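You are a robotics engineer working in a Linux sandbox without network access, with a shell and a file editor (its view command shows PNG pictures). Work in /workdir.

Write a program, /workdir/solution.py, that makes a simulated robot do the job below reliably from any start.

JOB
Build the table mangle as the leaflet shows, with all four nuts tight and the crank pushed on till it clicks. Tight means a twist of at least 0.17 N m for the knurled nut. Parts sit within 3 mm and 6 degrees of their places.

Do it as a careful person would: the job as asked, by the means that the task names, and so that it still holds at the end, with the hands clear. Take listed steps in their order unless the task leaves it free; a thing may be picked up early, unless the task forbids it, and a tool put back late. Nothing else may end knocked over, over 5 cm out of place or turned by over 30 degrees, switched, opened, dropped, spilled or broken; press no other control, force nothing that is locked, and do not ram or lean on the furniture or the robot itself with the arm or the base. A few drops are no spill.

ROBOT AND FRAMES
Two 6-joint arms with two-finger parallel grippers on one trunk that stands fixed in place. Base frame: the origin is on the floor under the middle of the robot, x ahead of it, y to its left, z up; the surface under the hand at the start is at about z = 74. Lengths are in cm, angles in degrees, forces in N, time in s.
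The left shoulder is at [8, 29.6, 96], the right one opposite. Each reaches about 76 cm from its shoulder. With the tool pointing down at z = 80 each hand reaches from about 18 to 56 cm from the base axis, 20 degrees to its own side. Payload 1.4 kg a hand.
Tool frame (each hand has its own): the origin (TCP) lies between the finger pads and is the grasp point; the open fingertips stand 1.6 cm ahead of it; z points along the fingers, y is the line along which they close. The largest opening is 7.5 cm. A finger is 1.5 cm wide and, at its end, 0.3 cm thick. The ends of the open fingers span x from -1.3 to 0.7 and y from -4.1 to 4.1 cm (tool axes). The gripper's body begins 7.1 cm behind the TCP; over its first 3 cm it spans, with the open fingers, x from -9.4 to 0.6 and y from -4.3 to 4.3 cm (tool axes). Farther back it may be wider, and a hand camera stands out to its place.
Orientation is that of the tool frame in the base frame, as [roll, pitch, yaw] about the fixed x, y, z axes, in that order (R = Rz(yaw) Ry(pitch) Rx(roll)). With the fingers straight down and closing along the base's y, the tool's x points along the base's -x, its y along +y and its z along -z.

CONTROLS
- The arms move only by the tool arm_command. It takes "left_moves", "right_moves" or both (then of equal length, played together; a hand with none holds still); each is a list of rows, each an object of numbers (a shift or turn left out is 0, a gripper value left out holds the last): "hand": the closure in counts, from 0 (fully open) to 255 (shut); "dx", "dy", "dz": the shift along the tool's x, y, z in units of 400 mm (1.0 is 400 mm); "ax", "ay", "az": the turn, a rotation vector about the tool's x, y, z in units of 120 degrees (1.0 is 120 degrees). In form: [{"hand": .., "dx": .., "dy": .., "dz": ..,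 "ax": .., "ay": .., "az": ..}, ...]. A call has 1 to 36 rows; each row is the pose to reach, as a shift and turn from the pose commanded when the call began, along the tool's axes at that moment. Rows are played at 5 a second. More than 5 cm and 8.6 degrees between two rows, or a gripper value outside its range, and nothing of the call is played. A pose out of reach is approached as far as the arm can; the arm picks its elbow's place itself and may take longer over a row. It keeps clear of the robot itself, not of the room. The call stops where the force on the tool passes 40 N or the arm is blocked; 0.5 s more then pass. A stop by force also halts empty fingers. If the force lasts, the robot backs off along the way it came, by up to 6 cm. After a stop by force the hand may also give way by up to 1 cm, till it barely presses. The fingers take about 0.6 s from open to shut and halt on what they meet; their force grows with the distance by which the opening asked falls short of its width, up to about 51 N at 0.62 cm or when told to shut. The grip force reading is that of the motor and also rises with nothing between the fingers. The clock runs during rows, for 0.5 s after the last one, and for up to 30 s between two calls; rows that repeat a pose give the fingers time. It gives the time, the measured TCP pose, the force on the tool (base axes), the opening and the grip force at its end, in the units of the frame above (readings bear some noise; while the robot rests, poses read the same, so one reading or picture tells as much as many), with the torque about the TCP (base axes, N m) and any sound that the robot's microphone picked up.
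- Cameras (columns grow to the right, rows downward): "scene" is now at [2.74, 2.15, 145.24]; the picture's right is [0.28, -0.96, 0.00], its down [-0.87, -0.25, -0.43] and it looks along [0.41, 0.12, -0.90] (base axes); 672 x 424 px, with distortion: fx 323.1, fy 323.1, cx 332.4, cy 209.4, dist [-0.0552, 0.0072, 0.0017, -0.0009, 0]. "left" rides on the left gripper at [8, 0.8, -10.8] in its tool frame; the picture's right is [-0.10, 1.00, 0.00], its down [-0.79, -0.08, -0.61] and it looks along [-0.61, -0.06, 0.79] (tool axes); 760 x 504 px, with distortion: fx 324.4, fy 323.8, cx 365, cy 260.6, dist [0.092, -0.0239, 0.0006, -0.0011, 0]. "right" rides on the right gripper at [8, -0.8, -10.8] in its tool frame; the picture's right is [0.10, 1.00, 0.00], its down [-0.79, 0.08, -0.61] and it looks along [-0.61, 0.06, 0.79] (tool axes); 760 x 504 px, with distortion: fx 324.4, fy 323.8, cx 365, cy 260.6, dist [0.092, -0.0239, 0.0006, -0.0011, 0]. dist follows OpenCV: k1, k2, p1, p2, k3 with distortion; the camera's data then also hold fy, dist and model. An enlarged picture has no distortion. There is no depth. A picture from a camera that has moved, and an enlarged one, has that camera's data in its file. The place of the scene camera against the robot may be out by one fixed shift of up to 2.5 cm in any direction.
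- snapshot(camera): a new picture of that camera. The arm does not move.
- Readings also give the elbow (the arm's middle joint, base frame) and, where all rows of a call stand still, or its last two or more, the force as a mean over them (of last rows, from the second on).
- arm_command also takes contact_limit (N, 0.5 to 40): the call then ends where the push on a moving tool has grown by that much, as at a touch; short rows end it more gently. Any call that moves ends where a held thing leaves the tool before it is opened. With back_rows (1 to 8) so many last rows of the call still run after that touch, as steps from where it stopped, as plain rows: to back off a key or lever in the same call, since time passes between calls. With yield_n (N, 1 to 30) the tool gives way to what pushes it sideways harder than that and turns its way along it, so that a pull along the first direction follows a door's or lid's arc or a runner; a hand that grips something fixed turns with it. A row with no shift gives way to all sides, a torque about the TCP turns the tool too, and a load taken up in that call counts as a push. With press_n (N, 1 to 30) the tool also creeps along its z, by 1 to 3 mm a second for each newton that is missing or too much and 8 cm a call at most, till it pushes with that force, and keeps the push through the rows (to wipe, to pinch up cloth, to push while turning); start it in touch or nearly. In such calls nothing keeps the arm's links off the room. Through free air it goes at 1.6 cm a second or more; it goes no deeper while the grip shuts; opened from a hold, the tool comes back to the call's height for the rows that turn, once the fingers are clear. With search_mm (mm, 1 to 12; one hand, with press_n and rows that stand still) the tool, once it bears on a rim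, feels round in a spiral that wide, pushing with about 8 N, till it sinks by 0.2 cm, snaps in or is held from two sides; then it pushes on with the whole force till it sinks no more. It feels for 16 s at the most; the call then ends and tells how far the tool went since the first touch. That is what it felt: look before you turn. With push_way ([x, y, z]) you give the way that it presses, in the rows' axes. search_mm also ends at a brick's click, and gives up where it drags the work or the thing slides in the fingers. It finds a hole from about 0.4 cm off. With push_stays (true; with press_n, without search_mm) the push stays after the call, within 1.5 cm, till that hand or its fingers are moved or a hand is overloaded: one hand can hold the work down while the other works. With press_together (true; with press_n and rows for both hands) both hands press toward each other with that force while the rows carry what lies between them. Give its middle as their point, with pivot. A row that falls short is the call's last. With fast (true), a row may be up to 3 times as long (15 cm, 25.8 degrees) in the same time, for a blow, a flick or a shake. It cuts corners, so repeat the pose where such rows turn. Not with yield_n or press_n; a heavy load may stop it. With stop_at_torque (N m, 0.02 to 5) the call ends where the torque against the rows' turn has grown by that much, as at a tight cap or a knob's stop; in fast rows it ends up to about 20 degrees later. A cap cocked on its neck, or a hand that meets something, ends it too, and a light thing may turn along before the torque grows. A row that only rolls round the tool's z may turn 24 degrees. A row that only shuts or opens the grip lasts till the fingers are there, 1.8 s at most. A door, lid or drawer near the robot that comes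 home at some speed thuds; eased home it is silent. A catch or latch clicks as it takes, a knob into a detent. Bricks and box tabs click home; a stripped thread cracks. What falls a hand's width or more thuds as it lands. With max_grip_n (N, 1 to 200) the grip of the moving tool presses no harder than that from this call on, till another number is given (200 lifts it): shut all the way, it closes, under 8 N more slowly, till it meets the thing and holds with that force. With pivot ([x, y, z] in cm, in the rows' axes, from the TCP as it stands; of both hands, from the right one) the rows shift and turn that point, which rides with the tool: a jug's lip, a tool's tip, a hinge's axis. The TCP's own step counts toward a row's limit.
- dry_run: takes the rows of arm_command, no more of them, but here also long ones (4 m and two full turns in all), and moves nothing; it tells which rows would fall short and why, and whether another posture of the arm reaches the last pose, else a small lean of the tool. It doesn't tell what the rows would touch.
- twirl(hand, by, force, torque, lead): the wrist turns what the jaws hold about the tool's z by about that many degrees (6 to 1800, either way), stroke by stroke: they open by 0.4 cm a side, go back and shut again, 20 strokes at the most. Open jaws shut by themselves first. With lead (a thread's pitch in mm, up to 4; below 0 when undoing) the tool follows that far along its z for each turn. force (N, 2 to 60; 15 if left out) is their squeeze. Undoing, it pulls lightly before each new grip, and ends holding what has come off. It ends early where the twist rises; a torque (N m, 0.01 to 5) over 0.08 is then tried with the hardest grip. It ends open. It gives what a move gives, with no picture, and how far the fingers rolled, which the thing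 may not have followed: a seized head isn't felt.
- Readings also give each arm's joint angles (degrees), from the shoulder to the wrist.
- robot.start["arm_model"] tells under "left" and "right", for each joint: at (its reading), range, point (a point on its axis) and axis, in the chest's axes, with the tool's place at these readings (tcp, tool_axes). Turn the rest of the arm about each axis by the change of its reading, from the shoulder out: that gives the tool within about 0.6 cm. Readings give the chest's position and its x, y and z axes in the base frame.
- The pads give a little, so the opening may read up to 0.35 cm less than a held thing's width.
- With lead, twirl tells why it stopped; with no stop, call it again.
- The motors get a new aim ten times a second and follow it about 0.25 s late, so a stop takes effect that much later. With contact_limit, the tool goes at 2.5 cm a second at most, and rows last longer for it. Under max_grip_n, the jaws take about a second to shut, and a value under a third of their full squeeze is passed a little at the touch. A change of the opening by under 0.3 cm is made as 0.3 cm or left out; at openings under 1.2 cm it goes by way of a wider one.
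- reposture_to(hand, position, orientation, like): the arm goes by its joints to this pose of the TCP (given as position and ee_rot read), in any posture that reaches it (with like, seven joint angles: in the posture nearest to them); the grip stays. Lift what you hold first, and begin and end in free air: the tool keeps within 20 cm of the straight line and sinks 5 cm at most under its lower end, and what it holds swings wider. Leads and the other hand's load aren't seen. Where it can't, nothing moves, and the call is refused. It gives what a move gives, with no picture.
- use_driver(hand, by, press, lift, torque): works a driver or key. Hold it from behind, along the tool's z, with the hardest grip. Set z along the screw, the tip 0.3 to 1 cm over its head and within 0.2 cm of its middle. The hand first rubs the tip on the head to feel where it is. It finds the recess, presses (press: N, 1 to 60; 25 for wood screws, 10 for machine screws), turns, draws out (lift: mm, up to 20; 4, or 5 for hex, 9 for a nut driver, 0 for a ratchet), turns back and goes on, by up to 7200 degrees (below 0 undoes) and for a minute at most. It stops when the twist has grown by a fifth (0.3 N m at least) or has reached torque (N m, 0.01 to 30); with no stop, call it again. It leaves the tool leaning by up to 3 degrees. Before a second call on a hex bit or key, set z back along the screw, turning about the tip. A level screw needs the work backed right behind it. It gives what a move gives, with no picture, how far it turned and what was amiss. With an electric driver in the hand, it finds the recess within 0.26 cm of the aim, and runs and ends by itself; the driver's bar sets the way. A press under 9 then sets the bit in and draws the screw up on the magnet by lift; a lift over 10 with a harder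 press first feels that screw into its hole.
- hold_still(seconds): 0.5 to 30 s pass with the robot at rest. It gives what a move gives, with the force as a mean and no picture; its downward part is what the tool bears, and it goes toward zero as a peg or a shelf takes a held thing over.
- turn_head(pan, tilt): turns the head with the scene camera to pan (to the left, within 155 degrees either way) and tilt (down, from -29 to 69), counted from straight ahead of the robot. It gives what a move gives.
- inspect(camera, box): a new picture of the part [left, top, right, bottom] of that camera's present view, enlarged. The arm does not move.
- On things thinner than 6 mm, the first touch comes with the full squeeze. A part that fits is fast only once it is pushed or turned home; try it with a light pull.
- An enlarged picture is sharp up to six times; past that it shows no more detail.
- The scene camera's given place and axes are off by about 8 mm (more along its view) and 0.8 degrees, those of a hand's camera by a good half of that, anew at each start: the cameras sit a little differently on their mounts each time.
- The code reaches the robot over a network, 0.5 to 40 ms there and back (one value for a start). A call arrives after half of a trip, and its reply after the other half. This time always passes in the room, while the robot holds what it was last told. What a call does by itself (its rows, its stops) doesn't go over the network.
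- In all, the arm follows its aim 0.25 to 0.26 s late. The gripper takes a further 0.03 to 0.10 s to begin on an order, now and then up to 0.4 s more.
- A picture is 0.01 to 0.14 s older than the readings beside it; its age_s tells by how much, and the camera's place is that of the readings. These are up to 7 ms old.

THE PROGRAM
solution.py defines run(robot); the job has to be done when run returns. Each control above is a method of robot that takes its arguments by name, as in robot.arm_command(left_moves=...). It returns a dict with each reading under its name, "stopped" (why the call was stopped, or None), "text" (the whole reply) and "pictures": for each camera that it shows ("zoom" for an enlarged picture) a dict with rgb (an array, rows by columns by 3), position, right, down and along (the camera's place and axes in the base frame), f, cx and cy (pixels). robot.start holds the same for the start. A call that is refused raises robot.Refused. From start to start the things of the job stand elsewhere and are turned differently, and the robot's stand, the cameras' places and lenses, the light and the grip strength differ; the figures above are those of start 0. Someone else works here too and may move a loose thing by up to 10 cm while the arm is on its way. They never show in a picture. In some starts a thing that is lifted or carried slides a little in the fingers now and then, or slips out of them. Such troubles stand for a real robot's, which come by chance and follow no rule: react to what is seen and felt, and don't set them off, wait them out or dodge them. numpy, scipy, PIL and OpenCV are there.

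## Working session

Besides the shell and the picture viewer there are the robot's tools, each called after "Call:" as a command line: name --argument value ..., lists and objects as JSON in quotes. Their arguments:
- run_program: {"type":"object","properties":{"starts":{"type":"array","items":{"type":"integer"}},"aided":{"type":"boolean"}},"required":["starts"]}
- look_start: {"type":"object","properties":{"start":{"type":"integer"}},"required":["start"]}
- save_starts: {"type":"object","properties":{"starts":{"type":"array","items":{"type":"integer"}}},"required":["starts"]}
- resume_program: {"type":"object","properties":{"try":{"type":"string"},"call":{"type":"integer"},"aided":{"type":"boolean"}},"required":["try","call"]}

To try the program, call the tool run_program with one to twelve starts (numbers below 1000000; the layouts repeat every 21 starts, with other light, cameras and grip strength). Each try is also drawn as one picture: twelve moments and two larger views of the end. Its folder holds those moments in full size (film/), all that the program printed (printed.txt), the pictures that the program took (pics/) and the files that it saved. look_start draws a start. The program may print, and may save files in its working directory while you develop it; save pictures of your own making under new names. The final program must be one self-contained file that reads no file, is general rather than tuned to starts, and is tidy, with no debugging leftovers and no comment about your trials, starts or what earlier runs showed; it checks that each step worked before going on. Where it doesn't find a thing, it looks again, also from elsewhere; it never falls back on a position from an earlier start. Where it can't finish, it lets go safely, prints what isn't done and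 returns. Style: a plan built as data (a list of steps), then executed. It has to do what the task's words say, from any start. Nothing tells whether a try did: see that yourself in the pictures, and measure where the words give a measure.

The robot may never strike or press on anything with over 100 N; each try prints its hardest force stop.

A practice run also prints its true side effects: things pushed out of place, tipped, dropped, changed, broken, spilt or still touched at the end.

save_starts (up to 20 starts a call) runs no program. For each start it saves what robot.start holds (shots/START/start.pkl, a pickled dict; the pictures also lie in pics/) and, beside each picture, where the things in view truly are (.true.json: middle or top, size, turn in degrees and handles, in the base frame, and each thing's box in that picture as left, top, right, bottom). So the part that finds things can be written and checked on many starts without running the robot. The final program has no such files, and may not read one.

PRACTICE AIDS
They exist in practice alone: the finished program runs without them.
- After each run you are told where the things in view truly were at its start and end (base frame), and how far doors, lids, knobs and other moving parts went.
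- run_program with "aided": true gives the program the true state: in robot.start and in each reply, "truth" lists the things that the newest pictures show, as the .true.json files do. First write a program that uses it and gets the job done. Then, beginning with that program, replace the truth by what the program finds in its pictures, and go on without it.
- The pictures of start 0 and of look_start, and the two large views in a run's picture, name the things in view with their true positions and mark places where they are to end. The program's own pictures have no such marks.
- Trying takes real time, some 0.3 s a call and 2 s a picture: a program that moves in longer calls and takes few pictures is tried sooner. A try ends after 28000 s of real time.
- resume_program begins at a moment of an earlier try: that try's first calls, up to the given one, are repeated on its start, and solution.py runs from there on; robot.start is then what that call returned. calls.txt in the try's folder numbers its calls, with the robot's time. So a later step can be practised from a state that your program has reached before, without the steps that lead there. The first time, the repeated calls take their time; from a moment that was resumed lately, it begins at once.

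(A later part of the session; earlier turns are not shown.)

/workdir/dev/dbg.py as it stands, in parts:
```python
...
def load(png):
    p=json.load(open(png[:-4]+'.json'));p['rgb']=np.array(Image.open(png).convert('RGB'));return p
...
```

```bash
cd /workdir/dev; cat geo.py; cat kin.py
```

```text
import math
import cv2
import numpy as np
from scipy.spatial.transform import Rotation

# ---------------------------------------------------------------- poses

def unit(v):
    v = np.asarray(v, float)
    return v / np.maximum(np.linalg.norm(v, axis=-1, keepdims=True), 1e-12)


def rot(v):
    return cv2.Rodrigues(np.array(v, float))[0]


def rvec(R):
    return Rotation.from_matrix(R[:3, :3]).as_rotvec()


def pose(R=None, p=(0, 0, 0)):
    T = np.eye(4)
    if R is not None:
        T[:3, :3] = R[:3, :3]
    T[:3, 3] = p
    return T


def shift(x=0., y=0., z=0.):
    return pose(None, (x, y, z))


def turn_x(deg):
    return pose(rot([math.radians(deg), 0, 0]))


def turn_y(deg):
    return pose(rot([0, math.radians(deg), 0]))


def turn_z(deg):
    return pose(rot([0, 0, math.radians(deg)]))


def inv(T):
    return pose(T[:3, :3].T, -T[:3, :3].T @ T[:3, 3])


def apply(T, X):
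    return np.asarray(X, float) @ T[:3, :3].T + T[:3, 3]


def twist(v):
    """Pose from a shift (cm) and a rotation vector (rad)."""
    return pose(rot(v[3:6]), v[:3])


def untwist(T):
    return np.r_[T[:3, 3], rvec(T)]


def gap(A, B):
    """Distance (cm) and angle (degrees) between two poses."""
    cosine = (np.sum(A[:3, :3] * B[:3, :3]) - 1) / 2
    return float(np.linalg.norm(A[:3, 3] - B[:3, 3])), math.degrees(math.acos(min(1., max(-1., cosine))))


def heading(v):
    return math.degrees(math.atan2(v[1], v[0]))


def wrap(deg):
    return (deg + 180) % 360 - 180


# ---------------------------------------------------------------- shapes

class Solid:
    """Convex body spanned between two polygons with the same number of corners."""

    def __init__(self, a, b, tag='', drawn=True):
        a, b = np.asarray(a, float), np.asarray(b, float)
        n = len(a)
        self.tag, self.drawn, self.corners = tag, drawn, np.vstack([a, b])
        a1, b1 = np.roll(a, -1, 0), np.roll(b, -1, 0)
        normals = unit(np.vstack([np.cross(b1 - a, b - a1), np.cross(a, a1).sum(0), np.cross(b, b1).sum(0)]))
        points = np.vstack([(a + a1 + b + b1) / 4, a.mean(0), b.mean(0)])
        normals *= np.sign(((points - self.corners.mean(0)) * normals).sum(1))[:, None]
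        self.planes = np.c_[normals, -(self.corners @ normals.T).max(0)]
        k = np.arange(n)
        self.edges = np.vstack([np.c_[k, (k + 1) % n, k, k * 0 + n],
                                np.c_[k + n, (k + 1) % n + n, k, k * 0 + n + 1],
                                np.c_[k, k + n, k, (k - 1) % n]])

    def moved(self, T):
        a, b = np.split(apply(T, self.corners), 2)
        return Solid(a, b, self.tag, self.drawn)


def section(outline, axis, at):
    return np.insert(np.asarray(outline, float), axis, at, axis=1)


def prism(outline, axis, lo, hi, tag='', drawn=True):
    return Solid(section(outline, axis, lo), section(outline, axis, hi), tag, drawn)


def rectangle(u0, u1, v0, v1):
    return np.array([(u0, v0), (u1, v0), (u1, v1), (u0, v1)], float)


def box(x0, x1, y0, y1, z0, z1, tag='', drawn=True):
    return prism(rectangle(x0, x1, y0, y1), 2, z0, z1, tag, drawn)


def circle(r, centre=(0, 0), n=32):
    a = np.arange(n) * 2 * np.pi / n
    return np.c_[np.cos(a), np.sin(a)] * r + centre


def rounded(hu, hv, r):
    a = np.radians([q * 90 + k * 15 for q in range(4) for k in range(7)])
    signs = np.repeat([(1, 1), (-1, 1), (-1, -1), (1, -1)], 7, axis=0)
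    return signs * (hu - r, hv - r) + np.c_[np.cos(a), np.sin(a)] * r


def cone(axis, centre, r0, r1, lo, hi, tag='', n=32):
    return Solid(section(circle(r0, centre, n), axis, lo), section(circle(r1, centre, n), axis, hi), tag)


def rod(axis, centre, r, lo, hi, tag='', bevel=(0, 0), n=32):
    """Cylinder along an axis as a list of solids, with chamfers at its ends."""
    s = np.sign(hi - lo)
    a, b = lo + s * bevel[0], hi - s * bevel[1]
    out = [cone(axis, centre, r, r, a, b, tag, n)]
    if bevel[0]:
        out.append(cone(axis, centre, r - bevel[0], r, lo, a, tag, n))
    if bevel[1]:
        out.append(cone(axis, centre, r, r - bevel[1], b, hi, tag, n))
    return out


def ring(outline, axis, at):
    points = section(outline, axis, at)
    return np.vstack([points, points[:1]])


class Shape:
    """Union of solids with sample points on its edges; wires are extra lines such as the rims of holes."""

    def __init__(self, solids, wires=(), spacing=0.25, layout=None):
        self.solids = solids
        self.planes = np.vstack([s.planes for s in solids])
        self.first = np.cumsum([0] + [len(s.planes) for s in solids[:-1]])
        self.corners = np.vstack([s.corners for s in solids])
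        self.centres = np.array([s.corners.mean(0) for s in solids])
        self.radii = np.array([np.linalg.norm(s.corners - c, axis=1).max() for s, c in zip(solids, self.centres)])
        self.lo, self.hi = self.corners.min(0), self.corners.max(0)
        self.centre = (self.lo + self.hi) / 2
        self.radius = np.linalg.norm(self.corners - self.centre, axis=1).max()
        segments = [np.hstack([s.corners[s.edges[:, 0]], s.corners[s.edges[:, 1]],
                               s.planes[s.edges[:, 2], :3], s.planes[s.edges[:, 3], :3]]) for s in solids if s.drawn]
        segments += [np.hstack([w[:-1], w[1:], np.zeros((len(w) - 1, 6))]) for w in wires]
        tags = [s.tag for s in solids if s.drawn] + ['wire'] * len(wires)
        tags = np.repeat(tags, [len(s) for s in segments])
        segments = np.vstack(segments) if segments else np.zeros((0, 12))
        a, b, n1, n2 = np.split(segments, 4, axis=1)
        if layout is None:
            length = np.linalg.norm(b - a, axis=1)
            marks = np.arange(spacing / 2, length.sum(), spacing)
            index = np.searchsorted(np.cumsum(length), marks)
            long = np.nonzero(length > 1.5 * spacing)[0]
            counts = np.round(length[long] / spacing).astype(int)
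            short = length[index] <= 1.5 * spacing
            along = np.r_[1 - (np.cumsum(length)[index] - marks)[short] / length[index[short]],
                          np.concatenate([(np.arange(c) + 0.5) / c for c in counts] + [[]])]
            index = np.r_[index[short], np.repeat(long, counts)]
            keep = self._exposed(a[index] + along[:, None] * (b - a)[index], unit(b - a)[index], n1[index], n2[index])
            layout = index[keep], along[keep]
        self.layout = index, along = layout
        self.points = a[index] + along[:, None] * (b - a)[index]
        self.tangents, self.n1, self.n2, self.tags = unit(b - a)[index], n1[index], n2[index], tags[index]
        self.wire = ~self.n1.any(1)
        self.smooth = (self.n1 * self.n2).sum(1) > 0.93

    def _exposed(self, points, tangents, n1, n2):
        """Edge samples that are neither buried nor on a flat seam between two solids."""
        keep = np.ones(len(points), bool)
        smooth = (n1 * n2).sum(1) > 0.93
        keep[smooth] = self.distance(points[smooth] + 0.004 * n1[smooth]) > 0
        sharp = np.nonzero(n1.any(1) & ~smooth)[0]
        u, v = n1[sharp], np.cross(tangents[sharp], n1[sharp])
        filled = sum(self.distance(points[sharp] + 0.02 * (math.cos(a) * u + math.sin(a) * v)) < 0
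                     for a in (np.arange(24) + 0.5) * np.pi / 12)
        keep[sharp] = (np.abs(filled - 12) > 1) & (filled < 23)
        return keep

    def distance(self, X):
        """Lower bound of the distance from points to the shape, negative inside."""
        if not len(X):
            return np.zeros(0)
        return np.maximum.reduceat(X @ self.planes[:, :3].T + self.planes[:, 3], self.first, axis=1).min(1)

    def blocks(self, X, eye, grow=-0.015):
        """Which of the points are hidden from the eye by this shape."""
        hidden = np.zeros(len(X), bool)
        ray = eye - X
        reach = (ray * ray).sum(1)
        for solid, centre, radius in zip(self.solids, self.centres, self.radii):
            t = np.clip(((centre - X) * ray).sum(1) / reach, 0, 1)
            near = np.nonzero((np.linalg.norm(X + t[:, None] * ray - centre, axis=1) < radius + abs(grow)) & ~hidden)[0]
            if len(near):
                d = X[near] @ solid.planes[:, :3].T + solid.planes[:, 3] - grow
                rate = ray[near] @ solid.planes[:, :3].T
                rate[rate == 0] = 1e-12
                t = -d / rate
                hidden[near] = np.where(rate < 0, t, 0).max(1).clip(0) < np.where(rate > 0, t, 1).min(1).clip(None, 1)
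        return hidden

    def outline(self, eye):
        """Indices of the edge samples in sight of the eye, and which of them lie on a silhouette."""
        view = eye - self.points
        f1, f2 = (view * self.n1).sum(1) > 0, (view * self.n2).sum(1) > 0
        index = np.nonzero(self.wire | (f1 != f2) | (f1 & f2 & ~self.smooth))[0]
        index = index[~self.blocks(self.points[index], eye)]
        return index, (f1 != f2)[index]


# ---------------------------------------------------------------- pictures

class View:
    """A picture without lens distortion and the pose of its camera."""

    def __init__(self, picture, T=None):
        self.rgb = np.ascontiguousarray(picture['rgb'])
        self.f, self.c = float(picture['f']), np.array([picture['cx'], picture['cy']], float)
        self.size = np.array(self.rgb.shape[1::-1])
        self.valid = np.ones(self.rgb.shape[:2], np.uint8)
        if picture.get('dist') is not None:
            K = np.array([[self.f, 0, self.c[0]], [0, picture.get('fy', self.f), self.c[1]], [0, 0, 1]])
            straight = np.array([[self.f, 0, self.c[0]], [0, self.f, self.c[1]], [0, 0, 1]])
            maps = cv2.initUndistortRectifyMap(K, np.array(picture['dist'], float), None, straight,
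                                               tuple(map(int, self.size)), cv2.CV_32FC1)
            self.rgb = cv2.remap(self.rgb, *maps, cv2.INTER_LINEAR, borderMode=cv2.BORDER_REPLICATE)
            self.valid = cv2.remap(self.valid, *maps, cv2.INTER_NEAREST)
        axes = np.array([picture['right'], picture['down'], picture['along']], float).T
        self.T = pose(Rotation.from_matrix(axes).as_matrix(), picture['position']) if T is None else T
        self._smoothed = {}

    def pixels(self, Y):
        """Pixels of points given in the camera's frame."""
        return Y[..., :2] / np.maximum(Y[..., 2:], 0.3) * self.f + self.c

    def project(self, X):
        return self.pixels(apply(inv(self.T), X))

    def inside(self, uv, border=2):
        ok = ((uv >= border) & (uv < self.size - 1 - border)).all(-1)
        ij = np.clip(uv, 0, self.size - 1).astype(int)
        return ok & (self.valid[ij[..., 1], ij[..., 0]] > 0)

    def on_plane(self, uv, z):
        """Where the rays of pixels meet the level plane at height z."""
        uv = np.asarray(uv, float)
        ray = np.concatenate([(uv - self.c) / self.f, np.ones(uv.shape[:-1] + (1,))], -1) @ self.T[:3, :3].T
        return self.T[:3, 3] + ray * ((z - self.T[2, 3]) / np.minimum(ray[..., 2:], -1e-3))

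    def tones(self, blur):
        """Log brightness and two log colour ratios, smoothed."""
        if blur not in self._smoothed:
            log = np.log(cv2.GaussianBlur(self.rgb.astype(np.float32), (0, 0), blur) + 14)
            mix = np.array([[0.35, 0.45, 0.2], [1.1, -1.1, 0], [0.45, 0.45, -0.9]], np.float32)
            self._smoothed[blur] = log @ mix.T
        return self._smoothed[blur]

    def mask(self, shape, T):
        """Silhouette of a shape at the pose T."""
        out = np.zeros(self.rgb.shape[:2], np.uint8)
        M = inv(self.T) @ T
        for solid in shape.solids:
            Y = apply(M, solid.corners)
            if Y[:, 2].max() > 0.5:
                cv2.fillConvexPoly(out, cv2.convexHull(np.round(self.pixels(Y) * 8).astype(np.int32)), 1, shift=3)
        return out


def sample(image, uv):
    uv = uv.astype(np.float32)
    return cv2.remap(image, uv[..., 0], uv[..., 1], cv2.INTER_LINEAR, borderMode=cv2.BORDER_REPLICATE)


class Trace:
    """The edges of a shape in one view, each with the image edges found across it."""

    def __init__(self, view, shape, T, reach, cover=(), most=500):
        M = inv(view.T) @ T
        index, contour = shape.outline(inv(M)[:3, 3])
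        Y = apply(M, shape.points[index])
        uv = view.pixels(Y)
        step = view.pixels(Y + 0.05 * shape.tangents[index] @ M[:3, :3].T) - uv
        ok = (Y[:, 2] > 2) & view.inside(uv) & (np.linalg.norm(step, axis=1) * Y[:, 2] > 0.01 * view.f)
        for other, U, grow in cover:
            k = np.nonzero(ok)[0]
            ok[k] = ~other.blocks(apply(inv(U) @ T, shape.points[index[k]]), apply(inv(U), view.T[:3, 3]), grow)
        k = np.nonzero(ok)[0]
        if len(k) > most:
            k = k[np.linspace(0, len(k) - 1, most).astype(int)]
        self.view, self.index, self.contour, self.uv = view, index[k], contour[k], uv[k]
        self.points, self.n = shape.points[self.index], len(k)
        if not self.n:
            return
        along = unit(step[k])
        self.normal = along[:, ::-1] * (1, -1)
        self.scale = view.f / np.median(Y[k, 2])
        pitch = max(1., reach * self.scale / 24)
        half = max(3, int(reach * self.scale / pitch) + 2)
        offsets = np.arange(-half, half + 1) * pitch
        grid = self.uv[:, None] + offsets[None, :, None] * self.normal[:, None]
        image = view.tones(0.9 if pitch < 1.6 else 1.8 if pitch < 3.2 else 3.5)
        profile = sum(sample(image, grid + s * 2.2 * pitch * along[:, None]) for s in (-1, 0, 1)) / 3
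        slope = np.linalg.norm(profile[:, 2:] - profile[:, :-2], axis=2)
        a, b, c = slope[:, :-2], slope[:, 1:-1], slope[:, 2:]
        peak = np.where((b > a) & (b >= c), b, 0)
        best = np.argsort(-peak, axis=1)[:, :5]
        fraction = 0.5 * (a - c) / np.minimum(a - 2 * b + c, -1e-6)
        self.found = offsets[2:-2][best] + pitch * np.take_along_axis(fraction, best, 1).clip(-0.5, 0.5)
        strength = np.take_along_axis(peak, best, 1)
        self.strength = strength ** 2 / (strength ** 2 + 0.12 ** 2)

    def offsets(self, M, points=None):
        """How far each sample lies across its edge when the shape is at M in the camera's frame."""
        Y = apply(M, self.points if points is None else points)
        return ((self.view.pixels(Y) - self.uv) * self.normal).sum(1), Y

    def match(self, offsets, sigma):
        """Soft assignment: residual (pixels) and weight of each sample."""
        residual = self.found - offsets[:, None]
        w = self.strength * np.exp(-0.5 * (residual / sigma) ** 2)
        total = w.sum(1)
        return (w * residual).sum(1) / (total + 1e-9), total / (total + 0.12)

    def jacobian(self, M, Y):
        """Change of the offsets with a small motion of the shape in its own frame."""
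        g = np.c_[self.normal, -(self.normal * Y[:, :2]).sum(1) / Y[:, 2]] * (self.view.f / Y[:, 2:]) @ M[:3, :3]
        return np.c_[g, np.cross(self.points, g)]

    def support(self, M, sigma):
        """For each sample, how well an image edge bears it out (0 to 1)."""
        residual = self.found - self.offsets(M)[0][:, None]
        return (self.strength * np.exp(-0.5 * (residual / sigma) ** 2)).max(1)


def fit_pose(views, shape, T, reaches, prior=None, cover=(), most=500):
    """Slides the shape's edges onto the image edges. prior is (pose, 6x6 information in the shape's frame)."""
    anchor, stiffness = prior if prior else (T, np.diag([0.1] * 3 + [10.] * 3))
    information = stiffness
    for reach in reaches:
        traces = [t for t in (Trace(v, shape, T, reach, cover, most) for v in views) if t.n > 5]
        for width in (0.6, 0.45, 0.35, 0.25, 0.2):
            information, pull = stiffness.astype(float), stiffness @ untwist(inv(T) @ anchor)
            for t in traces:
                M = inv(t.view.T) @ T
                offsets, Y = t.offsets(M)
                sigma = max(1., width * reach * t.scale)
                residual, weight = t.match(offsets, sigma)
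                weight = weight * min(1., 40 / t.n) / sigma ** 2
                J = t.jacobian(M, Y)
                information += J.T @ (J * weight[:, None])
                pull += J.T @ (weight * residual)
            T = T @ twist(np.linalg.solve(information, pull))
    return T, information


def edge_score(views, shape, T, tolerance, cover=(), most=500):
    """Mean support of the shape's visible edges, silhouettes counting double, and their number."""
    total = count = 0.
    for view in views:
        t = Trace(view, shape, T, 2.5 * tolerance, cover, most)
        if t.n:
            w = 0.5 + 0.5 * t.contour
            total += w @ t.support(inv(view.T) @ T, max(1., tolerance * t.scale))
            count += w.sum()
    return total / max(count, 1e-9), count
from geo import *

# ---------------------------------------------------------------- the arms

SIDES = {'left': 1, 'right': -1}
RANGES = np.array([[-148, 173], [-88, 118], [2, 175], [-88, 88], [2, 178], [-118, 118]], float)
UPPER_ARM, FOREARM, WRIST = 26.4, math.hypot(24.5, 6), 7.4
TOOL_DOWN = pose(np.diag([-1., 1, -1]))
FULL_OPENING, TIP = 7.5, 1.55
# Cross sections of a finger: z, back edge x, inner and outer y counted from the pad.
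FINGER = [(1.47, -0.1, 0, 0.2), (1.45, -0.39, 0, 0.25), (0.6, -1.19, 0, 0.39), (-0.4, -2.04, 0, 0.58),
          (-1.4, -2.87, 0, 0.81), (-2.2, -3.66, 0.1, 1.12), (-3.1, -4.5, 0.15, 1.52), (-4.2, -5.91, 0.25, 1.98),
          (-5.1, -8.2, 0.29, 2.34)]
FINGER_FRONT = 0.64


def foot(side):
    """Where the arm's first axis stands, at the shoulder's height."""
    return np.array([6., 30 * SIDES[side], 96])


def tool(yaw=0., lean=0., roll=0., at=(0, 0, 0)):
    """Tool pose: fingers down, leaned forward about the closing line, rolled sideways, then yawed."""
    return shift(*at) @ turn_z(yaw) @ turn_y(-lean) @ turn_x(roll) @ TOOL_DOWN


def links(side, q):
    """Pose of the tool, and the point and axis of every joint, for joint angles in degrees."""
    s = SIDES[side]
    points = foot(side) + np.array([[0, 0, 0], [2, 0, 0], [2, 0, 26.4], [-4, 0, 50.9], [-4, 0, 58.3], [-4, 0, 58.3]])
    axes = np.array([[0, 0, -s], [0, 1, 0], [0, 1, 0], [0, 1, 0], [-s, 0, 0], [0, 1, 0]], float)
    R, p = np.eye(3), np.zeros(3)
    for k in range(6):
        step = rot(axes[k] * math.radians(q[k]))
        here, moved = R @ points[k] + p, R @ (points[k] - step @ points[k]) + p
        points[k], axes[k] = here, R @ axes[k]
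        R, p = R @ step, moved
    return pose(R, p) @ pose(np.array([[1., 0, 0], [0, 0, -s], [0, s, 0]]), (6.4, 13.37 * s, 154.3)), points, axes


def solve_joints(side, T):
    """Joint angles for tool poses (any leading shape), and the room left to the nearest limit in degrees."""
    s = SIDES[side]
    x, z = T[..., :3, 0], T[..., :3, 2]
    wrist = T[..., :3, 3] - 16.63 * z - 4.4 * x - foot(side)
    azimuth = np.arctan2(wrist[..., 1], wrist[..., 0])
    out = np.stack([np.cos(azimuth), np.sin(azimuth), 0 * azimuth], -1)
    across = np.stack([-np.sin(azimuth), np.cos(azimuth), 0 * azimuth], -1)
    pitch = np.arctan2((z * out).sum(-1), z[..., 2])
    r = np.hypot(wrist[..., 0], wrist[..., 1]) - 2 - WRIST * np.sin(pitch)
    h = wrist[..., 2] - WRIST * np.cos(pitch)
    span = np.hypot(r, h)
    bend = np.arccos(np.clip((span ** 2 - UPPER_ARM ** 2 - FOREARM ** 2) / (2 * UPPER_ARM * FOREARM), -1, 1))
    q2 = np.arctan2(r, h) - np.arctan2(FOREARM * np.sin(bend), UPPER_ARM + FOREARM * np.cos(bend))
    q3 = bend + math.atan2(6, 24.5)
    x0 = out * np.cos(pitch)[..., None] - np.sin(pitch)[..., None] * (0, 0, 1)
    q6 = -s * np.arctan2((np.cross(x0, x) * z).sum(-1), (x0 * x).sum(-1))
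    q5 = np.arccos(np.clip(-s * (z * across).sum(-1), -1, 1))
    q = wrap(np.degrees(np.stack([-s * azimuth, q2, q3, pitch - q2 - q3, q5, q6], -1)))
    room = np.minimum(q - RANGES[:, 0], RANGES[:, 1] - q).min(-1)
    return q, np.minimum(room, 8 * (UPPER_ARM + FOREARM - span))


def fingers(opening):
    solids = []
    for s in (1, -1):
        cuts = [section(rectangle(back, FINGER_FRONT, s * (opening / 2 + inner), s * (opening / 2 + outer)), 2, z)
                for z, back, inner, outer in FINGER]
        solids += [Solid(a, b, 'finger') for a, b in zip(cuts, cuts[1:])]
        solids.append(box(-9.4, 0.64, s * (opening / 2 + 0.3), s * (opening / 2 + 2.5), -6.6, -5.1, drawn=False))
    solids.append(box(-9.4, 0.64, -4.3, 4.3, -8.6, -5.9, drawn=False))
    return solids
```

```bash
cd /workdir/dev; cat lib0.py; cat parts0.py; cat m1.py | head -80; cat p1.py | head -120; cat a1.py; cat dbg.py; cat mont.py
```

```text
import math, pickle, time
import numpy as np
from scipy.spatial.transform import Rotation as Ro
np.set_printoptions(precision=2,suppress=True,linewidth=160)
def rot(v): return Ro.from_rotvec(np.asarray(v,float)).as_matrix()
def rvec(R): return Ro.from_matrix(R).as_rotvec()
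def Rx(d): return rot([math.radians(d),0,0])
def Ry(d): return rot([0,math.radians(d),0])
def Rz(d): return rot([0,0,math.radians(d)])
def pose(R=None,p=(0,0,0)):
    T=np.eye(4)
    if R is not None: T[:3,:3]=R
    T[:3,3]=p
    return T
def inv(T): return pose(T[:3,:3].T,-T[:3,:3].T@T[:3,3])
DOWN=np.diag([-1.,1,-1])
def down(yaw=0,tilt=0,side=0): return Rz(yaw)@Ry(-tilt)@Rx(side)@DOWN
LIM=np.array([[-148,173],[-88,118],[2,175],[-88,88],[2,178],[-118,118]],float)
SG={'left':1,'right':-1}
def chain(side):
    s=SG[side]
    P=np.array([[6,30*s,96],[8,30*s,96],[8,30*s,122.4],[2,30*s,146.9],[2,30*s,154.3],[2,30*s,154.3]],float)
    A=np.array([[0,0,-s],[0,1,0],[0,1,0],[0,1,0],[-s,0,0],[0,1,0]],float)
    return P,A,pose(np.array([[1,0,0],[0,0,-s],[0,s,0]],float),[6.4,13.37*s,154.3])
def fk(side,q,full=False):
    P,A,T0=chain(side); T=np.eye(4); out=[]
    for p,a,d in zip(P,A,q):
        out.append((T[:3,:3]@p+T[:3,3],T[:3,:3]@a))
        r=rot(a*math.radians(d)); T=T@pose(r,p-r@p)
    return (T@T0,out) if full else T@T0
def wrap(a): return (a+180)%360-180
def ik(side,T):
    s=SG[side]; R=T[:3,:3]
    W=T[:3,3]-16.63*R[:,2]-4.4*R[:,0]-[6,30*s,96]
    az=math.atan2(W[1],W[0]); e=np.array([math.cos(az),math.sin(az),0]); n=np.array([-e[1],e[0],0])
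    u=np.array([R[:,2]@e,R[2,2]]); nu=np.hypot(*u); u=u/max(nu,1e-9)
    q5=math.degrees(math.atan2(nu,-s*(R[:,2]@n)))
    w=np.array([W@e-2,W[2]])-7.4*u; d=np.hypot(*w); L1,L2=26.4,math.hypot(24.5,6)
    c=(d*d-L1*L1-L2*L2)/(2*L1*L2); b=math.acos(np.clip(c,-1,1))
    q2=math.degrees(math.atan2(w[0],w[1])-math.atan2(L2*math.sin(b),L1+L2*math.cos(b)))
    q3=math.degrees(b+math.atan2(6,24.5))
    q4=wrap(math.degrees(math.atan2(u[0],u[1]))-q2-q3)
    q=np.array([-s*math.degrees(az),q2,q3,q4,q5,0])
    M=fk(side,q)[:3,:3].T@R
    q[5]=-s*math.degrees(math.atan2(M[1,0],M[0,0]))
    m=min((q-LIM[:,0]).min(),(LIM[:,1]-q).min(),(L1+L2-d)*5)
    return q,m
CAM={s:pose(np.array([[-0.098*g,0.995,0],[-0.787,-0.077*g,-0.612],[-0.609,-0.06*g,0.791]]).T,[8,0.78*g,-10.77]) for s,g in SG.items()}
for s in CAM: CAM[s][:3,:3]=Ro.from_matrix(CAM[s][:3,:3]).as_matrix()
def meas(r,side): return pose(Ro.from_euler('xyz',r[side+'_ee_rot'],degrees=True).as_matrix(),r[side+'_position'])
def joints(r,side): return np.delete(np.array(r[side+'_joint angles']),2)
class Arm:
    def __init__(s,robot,side):
        s.robot=robot;s.side=side;s.r=robot.start;s.C=meas(s.r,side)
    @property
    def T(s): return meas(s.r,s.side)
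    def play(s,Ts,hand=None,**kw):
        while Ts:
            rows=[];Ci=inv(s.C)
            n=0
            for T in Ts[:36]:
                D=Ci@T;v=np.degrees(rvec(D[:3,:3]))/120;p=D[:3,3]/40
                if np.linalg.norm(v)>1.0 or np.abs(p).max()>1: break
                row=dict(dx=p[0],dy=p[1],dz=p[2],ax=v[0],ay=v[1],az=v[2]);row={k:float(x) for k,x in row.items()}
                if hand is not None: row['hand']=hand
                rows.append(row);n+=1
            s.r=s.robot.arm_command(**{s.side+'_moves':rows},**kw)
            if s.r['stopped']:
                print('STOP',s.r['stopped']);s.C=s.T;return s.r
            s.C=Ts[n-1];Ts=Ts[n:]
        return s.r
    def line(s,T,step=3,ang=7,A=None):
        A=s.C if A is None else A
        v=rvec(A[:3,:3].T@T[:3,:3]);d=T[:3,3]-A[:3,3]
        n=max(1,math.ceil(max(np.linalg.norm(d)/step,np.degrees(np.linalg.norm(v))/ang)))
        return [pose(A[:3,:3]@rot(v*k/n),A[:3,3]+d*k/n) for k in range(1,n+1)]
    def go(s,T,step=3,hand=None,**kw): return s.play(s.line(T,step),hand=hand,**kw)
    def goj(s,T,hand=None):
        q0=ik(s.side,s.C)[0];q1,m=ik(s.side,T)
        if m<0: print('unreach',q1,m)
        n=1
        while True:
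            Ts=[fk(s.side,q0+(q1-q0)*k/n) for k in range(n+1)];Ts[0]=s.C
            if all(np.linalg.norm(a[:3,3]-b[:3,3])<4 and np.degrees(np.linalg.norm(rvec(a[:3,:3].T@b[:3,:3])))<8 for a,b in zip(Ts,Ts[1:])):break
            n+=1
        return s.play(Ts[1:],hand=hand)
    def err(s):
        T=s.T;return np.r_[T[:3,3]-s.C[:3,3],np.degrees(rvec(T[:3,:3]@s.C[:3,:3].T))]
import cv2
def campose(p): 
    R=Ro.from_matrix(np.array([p['right'],p['down'],p['along']],float).T).as_matrix()
    return pose(R,p['position'])
def proj(p,X,T=None):
    T=campose(p) if T is None else T
    Y=(np.asarray(X,float)-T[:3,3])@T[:3,:3];x=Y[...,0]/Y[...,2];y=Y[...,1]/Y[...,2]
    if p.get('dist') is not None:
        k1,k2,p1,p2,k3=p['dist'];r=x*x+y*y;g=1+r*(k1+r*(k2+r*k3))
        x,y=x*g+2*p1*x*y+p2*(r+2*x*x),y*g+p1*(r+2*y*y)+2*p2*x*y
    return np.stack([x*p['f']+p['cx'],y*p.get('fy',p['f'])+p['cy']],-1)
from geo import *
from m1 import frame
FP=dict(bw=7.45,br=2,bh=.85,cx=12.5,ct=.98,fw=6.2,fh=5,po=4,pi=.87,ph=15.65,oc=.45,oc2=.3,ic=.7,ic2=.25,sy=2.9,sr=.65,sh=18.75,tr=.29,tb=.1,kb=3.1,kh=7.8,ke=.6,kt=.8,qy=7,qr=.37,qh=9.3,qb=.1,gx=10.15,g0=7.05,gy=2.88,gh=.4)
from dbg import *
def frame(P):
    g=type('o',(),P);S=[prism(rounded(15,g.bw,g.br),2,0,g.bh,'base')]
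    for sx in(1,-1):
        x0,x1=sx*(g.cx-g.ct),sx*(g.cx+g.ct)
        S.append(prism([(-g.fw,g.bh),(g.fw,g.bh),(g.po,g.fh),(-g.po,g.fh)],0,x0,x1,'foot'))
        S.append(box(sx*g.gx,sx*(g.gx+.3),-g.gy,g.gy,g.bh,g.bh+g.gh,'guide'))
        for sy in(1,-1):
            m=np.array([sy,1])
            S.append(prism(np.array([(g.pi,g.fh),(g.po,g.fh),(g.po,g.ph-g.oc),(g.po-g.oc2,g.ph),(g.pi+g.ic2,g.ph),(g.pi,g.ph-g.ic)])*m,0,x0,x1,'post'))
            S+=rod(2,(sx*g.cx,sy*g.sy),g.sr,g.ph,g.sh,'spacer')
            S+=rod(2,(sx*g.cx,sy*g.sy),g.tr,g.sh,21.4,'stud',(0,g.tb))
            S.append(prism(np.array([(g.po,g.kb),(9.4,g.kh-g.ke),(9.4,g.kh),(g.po,g.kh)])*m,0,sx*(g.cx-g.kt),sx*(g.cx+g.kt),'bracket'))
            S+=rod(2,(sx*g.cx,sy*g.qy),g.qr,g.kh,g.qh,'peg',(0,g.qb))
            S.append(box(sx*g.g0,sx*(g.gx+.3),sy*g.gy,sy*(g.gy+.3),g.bh,g.bh+g.gh,'guide'))
    return S,[]
P=dict(bw=7,br=2,bh=1,cx=12.6,ct=1,fw=6,fh=6,po=4,pi=.9,ph=17,oc=.5,oc2=.5,ic=1,ic2=.5,sy=2.7,sr=.6,sh=19.4,tr=.3,tb=.1,kb=5,kh=9.5,ke=.8,kt=.8,qy=7,qr=.35,qh=11,qb=.1,gx=10.2,g0=7,gy=2.9,gh=.4)
if __name__=='__main__':
    sh=Shape(*frame(P));T=shift(45.2,33.2,74)@turn_z(-92)
    fs=sorted(glob.glob('../runs/005_start8/pics/*zoom.png'));V=[View(load(f)) for f in fs]
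    mont([draw(v,[(sh,T)]) for v in V],'../pics/m.png',2,1)
from dbg import *
out=pickle.load(open('../runs/006_start8/out.pkl','rb'))
V=[View(r['pictures']['zoom']) for n,s,r in out]
def seat(P,x0,x1,w,flat,face,sg):
    # block with a round seat in the face at height `face`
    r,d=P['sr'],P['sd'];hw=math.sqrt(r*r-(r-d)**2);ys=np.linspace(-hw,hw,7);zs=face-sg*(np.sqrt(r*r-ys**2)-(r-d))
    ys=np.r_[-w,ys,w];zs=np.r_[face,zs,face]
    return [prism([(ys[i],flat),(ys[i+1],flat),(ys[i+1],zs[i+1]),(ys[i],zs[i])],0,x0,x1) for i in range(8)]
def wood(P):
    h=P['h'];return seat(P,-P['fi'],P['fi'],P['cw'],0,h,1)+seat(P,P['fi'],P['fo'],P['fw'],0,h,1)+seat(P,-P['fo'],-P['fi'],P['fw'],0,h,1),[]
def brass(P):
    h=P['h'];return seat(P,-P['fi'],P['fi'],P['cw'],h,0,-1)+seat(P,P['fi'],P['fo'],P['fw'],h,0,-1)+seat(P,-P['fo'],-P['fi'],P['fw'],h,0,-1)+rod(2,(0,0),P['pr'],h,4.2,'',(0,P['pb'])),[]
def nut(P): return rod(2,(0,0),P['cr'],0,P['ch'])+rod(2,(0,0),P['r'],P['ch'],1.6),[ring(circle(P['hr']),2,1.6)]
def board(P): return [box(-13.8,13.8,-2.4,2.4,0,1.2)],[ring(circle(P['hr'],(s*P['hx'],P['hy'])),2,1.2) for s in(1,-1)]
def rail(P):
    S=[box(s*P['px'],s*13.8,-4.1,4.1,0,P['ph']) for s in(1,-1)];xs=np.linspace(-P['px'],P['px'],17)
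    top=P['e']+(3.8-P['e'])*(1-(xs/P['px'])**2)+P['q']*(1-(xs/P['px'])**2)*(xs/P['px'])**2
    S.append(prism(np.r_[np.c_[xs,top],[(P['px'],0),(-P['px'],0)]],1,-P['t'],P['t']))
    return S,[ring(circle(P['hr'],(a*P['hx'],b*P['hy'])),2,P['ph']) for a in(1,-1) for b in(1,-1)]
def pan(P):
    return [Solid(section(rounded(10-P['d'],2.75-P['d'],P['r']),2,0),section(rounded(10,2.75,P['r']),2,2))],[ring(rounded(10-P['w'],2.75-P['w'],P['r']-P['w']),2,2)]
def roller(P):
    return rod(0,(0,0),P['R'],-P['L'],P['L'],'',(P['b'],P['b']))+rod(0,(0,0),P['r'],-P['L'],-14.4,'',(0,.12))+rod(0,(0,0),P['r'],P['L'],P['s'])+rod(0,(0,0),P['r2'],P['s'],17.2,'',(0,.12)),[ring(circle(P['w']),0,s*P['L']) for s in(1,-1)]
def search(v,shp,T,r,n=3):
    best=[]
    for a in np.linspace(-r,r,2*n+1):
        for b in np.linspace(-r,r,2*n+1):
            U=pose(None,v.T[:3,:3]@[a,b,0])@T;U=fit_pose([v],shp,U,(.5,.3,.15),prior=(U,np.diag([1.]*3+[500]*3)))[0];best.append((edge_score([v],shp,U,.05)[0],U))
    b=max(best,key=lambda x:x[0]);print('  score %.2f'%b[0],end='');return b[1]
def do(make,P,free,vs,T,r=1.5,reaches=(.25,.15,.1,.06),sp=.08):
    sh=Shape(*make(P),spacing=sp);Ts=[search(v,sh,T[i] if isinstance(T,list) else T,r) for i,v in enumerate(vs)]
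    P,Ts=fit_dims(make,P,free,vs,Ts,reaches,spacing=sp,posew=np.array([.3]*3+[300]*3),pw=30);sh=Shape(*make(P),spacing=sp*1.5)
    return [draw(v,[(sh,U)]) for v,U in zip(vs,Ts)]
if __name__=='__main__':
    ims=[]
    P=dict(h=2.2,fi=1.1,fo=1.5,fw=1.4,cw=.85,sr=.85,sd=.4)
    ims+=do(wood,P,['fi','cw','sr','sd'],V[:2],shift(29.1,-24.4,74)@turn_z(-44))[:1]
    P=dict(h=3.0,fi=1.1,fo=1.5,fw=1.4,cw=.85,sr=.85,sd=.4,pr=.5,pb=.12)
    ims+=do(brass,P,['h','fi','cw','sr','sd','pr','pb','fw'],V[3:7],shift(41.4,-24,74)@turn_z(152))[::3]
    ims+=do(nut,dict(cr=.8,ch=.5,r=1.17,hr=.3),['ch','r','hr'],V[9:10],shift(55,-6.9,74))
    ims+=do(board,dict(hr=.45,hx=12.6,hy=0),['hr','hx','hy'],V[11:14],shift(40.3,-2.7,74)@turn_z(90),sp=.15)[:1]
    ims+=do(pan,dict(d=.2,r=.7,w=.2),['d','r','w'],V[14:15],shift(35.7,79.3,74)@turn_z(-73),sp=.2)
    V5=[View(load(f)) for f in sorted(glob.glob('../runs/005_start8/pics/*zoom.png'))]
    ims+=do(rail,dict(px=11.4,ph=.8,e=1.2,q=0,t=.6,hr=.38,hx=12.6,hy=2.9),['px','ph','e','q','t','hr','hx','hy'],[V5[1],V5[4],V5[5],V[27],V[28]],shift(29.1,29.9,74)@turn_z(-87),2,sp=.2)[::3]
    ims+=do(roller,dict(R=2.5,L=10.8,b=.2,r=.8,s=15.2,r2=.6,w=1.7),['L','b','r','s','r2','w'],[V[16],V[17],V[19],V[22],V5[3]],shift(42.4-1.4,53.1,77.4),2,sp=.2)[1:2]
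    mont(ims,'../pics/m.png',3,.72)
from dbg import *
from kin import *
from parts0 import *
from lib0 import meas,CAM,joints
import sys,time
FR=Shape(*frame(FP));HS={}
def hand(w):
    w=round(w,1)
    if w not in HS:
        HS[w]=Shape(fingers(w),spacing=.12)
        sh=HS[w];k=(sh.points[:,2]>-5)&((sh.points[:,0]>-3)|(sh.points[:,2]>-3))
        HS[w]=Shape(fingers(w),layout=(sh.layout[0][k],sh.layout[1][k]))
    return HS[w]
def calibrate(side,obs):
    A=adjoint(inv(CAM[side]));W=A.T@np.diag([1/.25**2]*2+[1/.5**2]+[1/np.radians(.3)**2]*3)@A
    v,w=obs[-1];best=[]
    for a in(-.4,0,.4):
        for b in(-.4,0,.4):
            U=fit_pose([v],hand(w),pose(None,CAM[side][:3,:3]@[a,b,0]),(.6,.4,.2),prior=(np.eye(4),W))[0];best.append((edge_score([v],hand(w),U,.04)[0],U))
    T=max(best,key=lambda x:x[0])[1]
    for reach in(.2,.1,.06):
        tr=[Trace(v,hand(w),T,reach,(),900) for v,w in obs]
        for it in range(4):
            H=W.copy();g=W@untwist(inv(T))
            for t in tr:
                M=inv(t.view.T)@T;o,Y=t.offsets(M);s=max(1,.3*reach*t.scale);r,wt=t.match(o,s);wt=wt*t.contour/s**2;J=t.jacobian(M,Y);H+=J.T@(J*wt[:,None]);g+=J.T@(wt*r)
            T=T@twist(np.linalg.solve(H,g))
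    return inv(T)@CAM[side]
if __name__=='__main__':
  res={}
  for s,F in ((7,shift(46.8,14.6,74)@turn_z(167)),(11,shift(52.1,17.6,74)@turn_z(-88)),(28,shift(46.8,14.6,74)@turn_z(167))):
    out=pickle.load(open(f'../runs/010_start{s}/out.pkl','rb'))
    for side in SIDES:
        C=calibrate(side,[(View(p['pictures']['zoom'],CAM[side]),r[side+'_width']) for k,sd,r,p in out if k=='cal' and sd==side])
        d=untwist(inv(CAM[side])@C);print(s,side,'mount',d[:3],np.degrees(d[3:]))
        rows=[]
        for k,sd,r,p in out:
            if k!='frame' or sd!=side: continue
            T=meas(r,side);v=View(p['pictures']['zoom'],T@C);cov=[(hand(7.5),T,.15)]
            # search over camera rotations about the wrist
            c=[];Wp=apply(T,[-4.4,0,-16.6])
            for a in np.arange(-6,6.1,2):
                for b in np.arange(-6,6.1,2):
                    U=pose(None,Wp)@pose(rot(v.T[:3,:3]@np.radians([a,b,0])))@pose(None,-Wp)@F
                    c.append((edge_score([v],FR,U,.4,cov,150)[0],U))
            c.sort(key=lambda x:-x[0]);c2=[]
            for _,U in c[:8]:
                U=fit_pose([v],FR,U,(1.2,.8,.5,.3,.15),cover=cov,most=400,prior=(U,np.diag([1.]*3+[500]*3)))[0];c2.append((edge_score([v],FR,U,.06,cov)[0],U))
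            sc,U=max(c2,key=lambda x:x[0]);U=fit_pose([v],FR,U,(.2,.15,.1),cover=cov,most=1000)[0]
            Tt=F@inv(U)@T;q=joints(r,side);dq=solve_joints(side,Tt)[0]-solve_joints(side,T)[0]
            rows.append((q,T,Tt,sc,v,U,cov))
            if s==7: print('  %.2f'%sc,np.round(q),np.round(dq,1),np.round(Tt[:3,3]-T[:3,3],1),'%.1f'%gap(T,Tt)[1])
        res[s,side]=rows
  for rows in res.values():
      for r in rows: r[4]._smoothed={}
  pickle.dump(res,open('a1.pkl','wb'))
from geo import *
import json,pickle,glob,os
from PIL import Image
from mont import mont
np.set_printoptions(precision=3,suppress=True,linewidth=170)
def load(png):
    p=json.load(open(png[:-4]+'.json'));p['rgb']=np.array(Image.open(png).convert('RGB'));return p
def draw(v,items,scale=1,img=None,col=(0,255,0),cover=()):
    img=cv2.resize(v.rgb,None,fx=scale,fy=scale,interpolation=cv2.INTER_CUBIC) if img is None else img
    for sh,T in items:
        t=Trace(v,sh,T,0.1,cover,5000)
        for u,c in zip(t.uv,t.contour):
            cv2.circle(img,tuple(np.round(((u+.5)*scale-.5)*16).astype(int)),12,col if c else (0,255,255),-1,cv2.LINE_AA,4)
    return img
def pnp(v,X,uv,T0):
    from scipy.optimize import least_squares
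    f=lambda d:(v.project(apply(T0@twist(d),X))-np.array(uv,float)).ravel()
    r=least_squares(lambda d:np.r_[f(d),d*[1,1,1,10,10,10]*0.3],np.zeros(6));return T0@twist(r.x)
def fit_dims(make,P,free,views,Ts,reaches=(.3,.2,.1,.06),cover=None,spacing=.2,pw=3.,verbose=True,posew=None):
    """make(P)->(solids,wires); views[i] sees shape at Ts[i] (all poses free)"""
    P=dict(P);P0=dict(P);Ts=list(Ts);n=len(free);T0=list(Ts)
    for reach in reaches:
        sh=Shape(*make(P),spacing=spacing)
        D=[]
        for k in free:
            Q=dict(P);Q[k]+=0.01;D.append((Shape(*make(Q),layout=sh.layout).points-sh.points)/0.01)
        D=np.array(D).reshape(n,len(sh.points),3)
        tr=[Trace(v,sh,T,reach,cover[i] if cover else (),1500) for i,(v,T) in enumerate(zip(views,Ts))]
        d=np.zeros(n)
        for width in (.6,.45,.35,.25,.2,.2):
            N=n+6*len(views);H=np.eye(N)*1.;g=np.zeros(N)
            H[:n,:n]=np.eye(n)*pw*10;g[:n]=pw*10*np.array([P0[k]-P[k] for k in free])-pw*10*d
            for i,t in enumerate(tr):
                sl=slice(n+6*i,n+6*i+6)
                if posew is not None: H[sl,sl]+=np.diag(posew);g[sl]+=posew*untwist(inv(Ts[i])@T0[i])
                if t.n<5: continue
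                M=inv(t.view.T)@Ts[i];pts=t.points+np.tensordot(d,D[:,t.index],1)
                o,Y=t.offsets(M,pts);s=max(1,width*reach*t.scale);r,w=t.match(o,s);w=w/s**2*(.3+.7*t.contour)
                Jp=t.jacobian(M,Y);Jd=np.einsum('kij,ij->ik',D[:,t.index],Jp[:,:3])
                J=np.c_[Jd,Jp];ix=np.r_[np.arange(n),n+6*i+np.arange(6)]
                H[np.ix_(ix,ix)]+=J.T@(J*w[:,None]);g[ix]+=J.T@(w*r)
            x=np.linalg.solve(H,g);d+=x[:n]
            Ts=[T@twist(x[n+6*i:n+6*i+6]) for i,T in enumerate(Ts)]
        for k,e in zip(free,d):P[k]+=e
    sd=np.sqrt(np.diag(np.linalg.inv(H)))[:n]
    if verbose: print(' '.join(f'{k}={P[k]:.3f}({s:.3f})' for k,s in zip(free,sd)))
    return P,Ts
def fit_dims2(make,P,free,obs,Ts,reaches,posew,spacing=.15,pw=30.,contour_only=False,centre=None):
    """obs: (view, variant, group, filter); Ts[group]"""
    P=dict(P);P0=dict(P);Ts=list(Ts);n=len(free);T0=list(centre or Ts)
    for reach in reaches:
        SH={}
        for var in set(o[1] for o in obs):
            sh=Shape(*make(P,var),spacing=spacing);D=[]
            for k in free:
                Q=dict(P);Q[k]+=0.01;D.append((Shape(*make(Q,var),layout=sh.layout).points-sh.points)/0.01)
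            SH[var]=sh,np.array(D).reshape(n,len(sh.points),3)
        tr=[Trace(v,SH[var][0],Ts[g],reach,(),1500) for v,var,g,_ in obs]
        d=np.zeros(n)
        for width in (.6,.45,.35,.25,.2,.2):
            N=n+6*len(Ts);H=np.eye(N)*.01;g=np.zeros(N)
            H[:n,:n]=np.eye(n)*pw;g[:n]=pw*np.array([P0[k]-P[k] for k in free])-pw*d
            for i in range(len(Ts)):
                sl=slice(n+6*i,n+6*i+6);H[sl,sl]+=posew[i];g[sl]+=posew[i]@untwist(inv(Ts[i])@T0[i])
            for t,(v,var,i,flt) in zip(tr,obs):
                if t.n<5: continue
                D=SH[var][1]
                M=inv(t.view.T)@Ts[i];pts=t.points+np.tensordot(d,D[:,t.index],1)
                o,Y=t.offsets(M,pts);s=max(1,width*reach*t.scale);r,w=t.match(o,s);w=w/s**2*(t.contour if contour_only else .3+.7*t.contour)*flt(t.points)
                Jp=t.jacobian(M,Y);Jd=np.einsum('kij,ij->ik',D[:,t.index],Jp[:,:3])
                J=np.c_[Jd,Jp];ix=np.r_[np.arange(n),n+6*i+np.arange(6)]
                H[np.ix_(ix,ix)]+=J.T@(J*w[:,None]);g[ix]+=J.T@(w*r)
            x=np.linalg.solve(H,g);d+=x[:n]
            Ts=[T@twist(x[n+6*i:n+6*i+6]) for i,T in enumerate(Ts)]
        for k,e in zip(free,d):P[k]+=e
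    sd=np.sqrt(np.diag(np.linalg.inv(H)))[:n]
    print(' '.join(f'{k}={P[k]:.3f}({s:.3f})' for k,s in zip(free,sd)))
    return P,Ts
def adjoint(T):
    R,p=T[:3,:3],T[:3,3];K=np.array([[0,-p[2],p[1]],[p[2],0,-p[0]],[-p[1],p[0],0]])
    return np.block([[R,K@R],[np.zeros((3,3)),R]])
import sys
from PIL import Image
def mont(fs,out,cols=2,scale=1):
    ims=[Image.open(f).convert('RGB') if isinstance(f,str) else Image.fromarray(f) for f in fs]
    ims=[i.resize((int(i.width*scale),int(i.height*scale)),Image.LANCZOS) if scale!=1 else i for i in ims]
    w=max(i.width for i in ims);h=max(i.height for i in ims)
    W=Image.new('RGB',(w*cols,h*((len(ims)+cols-1)//cols)))
    for k,i in enumerate(ims):W.paste(i,((k%cols)*w,(k//cols)*h))
    W.save(out)
if __name__=='__main__': mont(sys.argv[3:],'/workdir/pics/m.png',int(sys.argv[1]),float(sys.argv[2]))
```

View /workdir/start0/pics/000_scene.png

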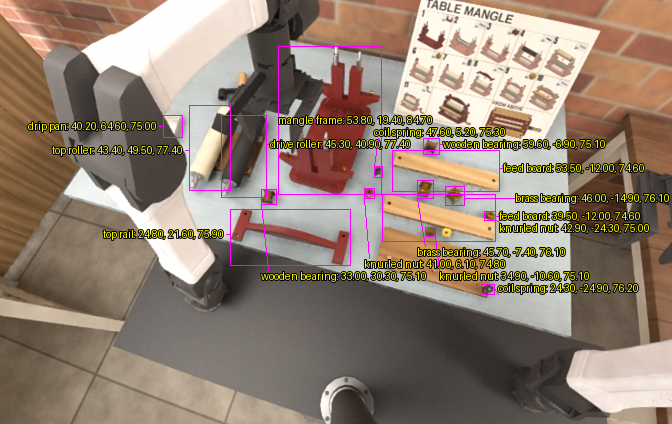

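```bash
cd /workdir; cat solution.py; ls runs/*/ | head -80; python3 - <<'E'
import json,glob
for s in range(20):
    f=glob.glob(f'shots/{s}/pics/*scene.true.json')[0]
    t=json.load(open(f))
    if s==0: print(json.dumps(t)[:1500])
E
```

```text
import sys,os; sys.path.insert(0,'/workdir/dev')
from lib0 import *
import kin
def run(robot):
    log=open('log.txt','w')
    def P(*a): print(*a,file=log,flush=True)
    L=Arm(robot,'left');R=Arm(robot,'right');A={'left':L,'right':R}
    out=[];rng=np.random.default_rng(1)
    F=[t for t in robot.start['truth'] if t['name']=='mangle frame'][0];X=np.array(F['centre'])
    def park(a):
        s=SG[a.side];a.goj(pose(down(100*s,20),np.array([6,30*s,104])+Rz(100*s)@[25,0,0]))
    for a in (L,R): a.goj(pose(down(0,25),a.C[:3,3]*[1,1,0]+[0,0,106]))
    pts=np.array([[0,4,1.6],[0,-4,1.6],[-9.4,6,-5],[-9.4,-6,-5],[9,0,-10],[-10,0,-20]])
    def ok(side,T):
        W=pts@T[:3,:3].T+T[:3,3];d=np.linalg.norm(W[:,:2]-X[:2],axis=1)
        return (W[:,2]>np.where((d<23)|(W[:,0]>55),100,88)).all() and W[:,0].max()<66
    park(R)
    for side,a in A.items():
        for h in (170,0):
            a.play([a.C]*3,hand=h);out.append(('cal',side,a.r,robot.inspect(camera=side,box=[130,150,600,462])))
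        n=0
        while n<(26 if side=='left' else 14):
            T=pose(down(rng.uniform(-150,150),rng.uniform(-20,40),rng.uniform(-35,35)))
            d=rng.uniform(24,50 if side=='left' else 60);T[:3,3]=X-(T@CAM[side]@[rng.uniform(-.3,.3)*d,rng.uniform(-.4,-.05)*d,d,1])[:3]
            q,m=ik(side,T)
            if m<7 or not ok(side,T):continue
            q0=ik(side,a.C)[0]
            if not all(ok(side,fk(side,q0+(q-q0)*k/12)) for k in range(1,12)):continue
            a.goj(T);n+=1
            for rep in range(3 if n%6==0 else 1):
                if rep: a.goj(fk(side,q+4*(-1)**rep));a.goj(T)
                u=proj(robot.start['pictures'][side],X,a.T@CAM[side]);h=min(300,324*21/d);u[0]=np.clip(u[0],h,760-h);u[1]=np.clip(u[1],h*.663,504-h*.663)
                out.append(('frame',side,a.r,robot.inspect(camera=side,box=[int(u[0]-h),int(u[1]-h*.663),int(u[0]+h),int(u[1]+h*.663)])));P(side,q,a.err())
        if side=='left':
            a.goj(pose(down(0,25),[28,30,106]));park(L);R.goj(pose(down(0,25),[28,-30,106]))
    pickle.dump(out,open('out.pkl','wb'))
runs/002_start0/:
calls.txt
film
film.png
pics
printed.txt
solution.py

runs/003_start0/:
calls.txt
film
film.png
leaf.png
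pics
printed.txt
solution.py

runs/004_start8/:
calls.txt
film
film.png
pics
printed.txt
solution.py

runs/005_start8/:
calls.txt
film
film.png
log.txt
pics
printed.txt
solution.py

runs/006_start8/:
calls.txt
film
film.png
log.txt
out.pkl
pics
printed.txt
solution.py

runs/007_start10/:
calls.txt
film
film.png
log.txt
pics
printed.txt
solution.py

runs/008_start10/:
calls.txt
film
film.png
log.txt
out.pkl
pics
printed.txt
solution.py

runs/009_start10/:
calls.txt
film
film.png
log.txt
out.pkl
pics
printed.txt
solution.py

runs/010_start11/:
calls.txt
film
film.png
log.txt
out.pkl
pics
{"time_s": 0.0, "things": [{"name": "mangle frame", "centre": [53.8, 19.4, 84.7], "size": [30.0, 18.8, 21.4], "yaw": 178.0, "tilt": 0, "foot_top_z": [74.0, 95.4], "box": [278, 46, 381, 194]}, {"name": "drip pan", "centre": [40.2, 64.6, 75.0], "size": [20.0, 5.5, 2.0], "yaw": 13.0, "tilt": 0, "foot_top_z": [74.0, 76.0], "box": [163, 115, 182, 137]}, {"name": "drive roller", "centre": [45.3, 40.9, 77.4], "size": [5.0, 5.0, 31.6], "yaw": 93.0, "tilt": 90, "foot_top_z": [74.8, 80.0], "box": [221, 115, 266, 197]}, {"name": "top roller", "centre": [43.4, 49.5, 77.4], "size": [5.0, 5.0, 28.8], "yaw": -87.0, "tilt": 90, "foot_top_z": [74.8, 80.0], "box": [189, 105, 230, 190]}, {"name": "wooden bearing", "centre": [59.6, -6.9, 75.1], "size": [3.0, 2.8, 2.2], "yaw": 80.0, "tilt": 0, "foot_top_z": [74.0, 76.2], "box": [423, 138, 439, 154]}, {"name": "brass bearing", "centre": [46.0, -14.9, 76.1], "size": [3.0, 2.8, 4.2], "yaw": -130.0, "tilt": 0, "foot_top_z": [74.0, 78.2], "box": [445, 186, 464, 205]}, {"name": "coil spring", "centre": [47.6, 5.2, 75.3], "size": [1.8, 1.8, 2.6], "yaw": -57.0, "tilt": 0, "foot_top_z": [74.0, 76.6], "box": [374, 166, 382, 177]}, {"name": "feed board", "centre": [39.5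, -12.0, 74.6], "size": [27.6, 4.8, 1.2], "yaw": -90.0, "tilt": 0, "foot_top_z": [74.0, 75.2], "box": [382, 194, 495, 241]}, {"name": "wooden bearing", "centre": [33.0, 30.3, 75.1], "size": [3.0, 2.8, 2.2], "yaw": -175.0, "tilt": 0, "foot_top_z": [74.0, 76.2], "box": [261, 189, 276, 204]}, {"
```

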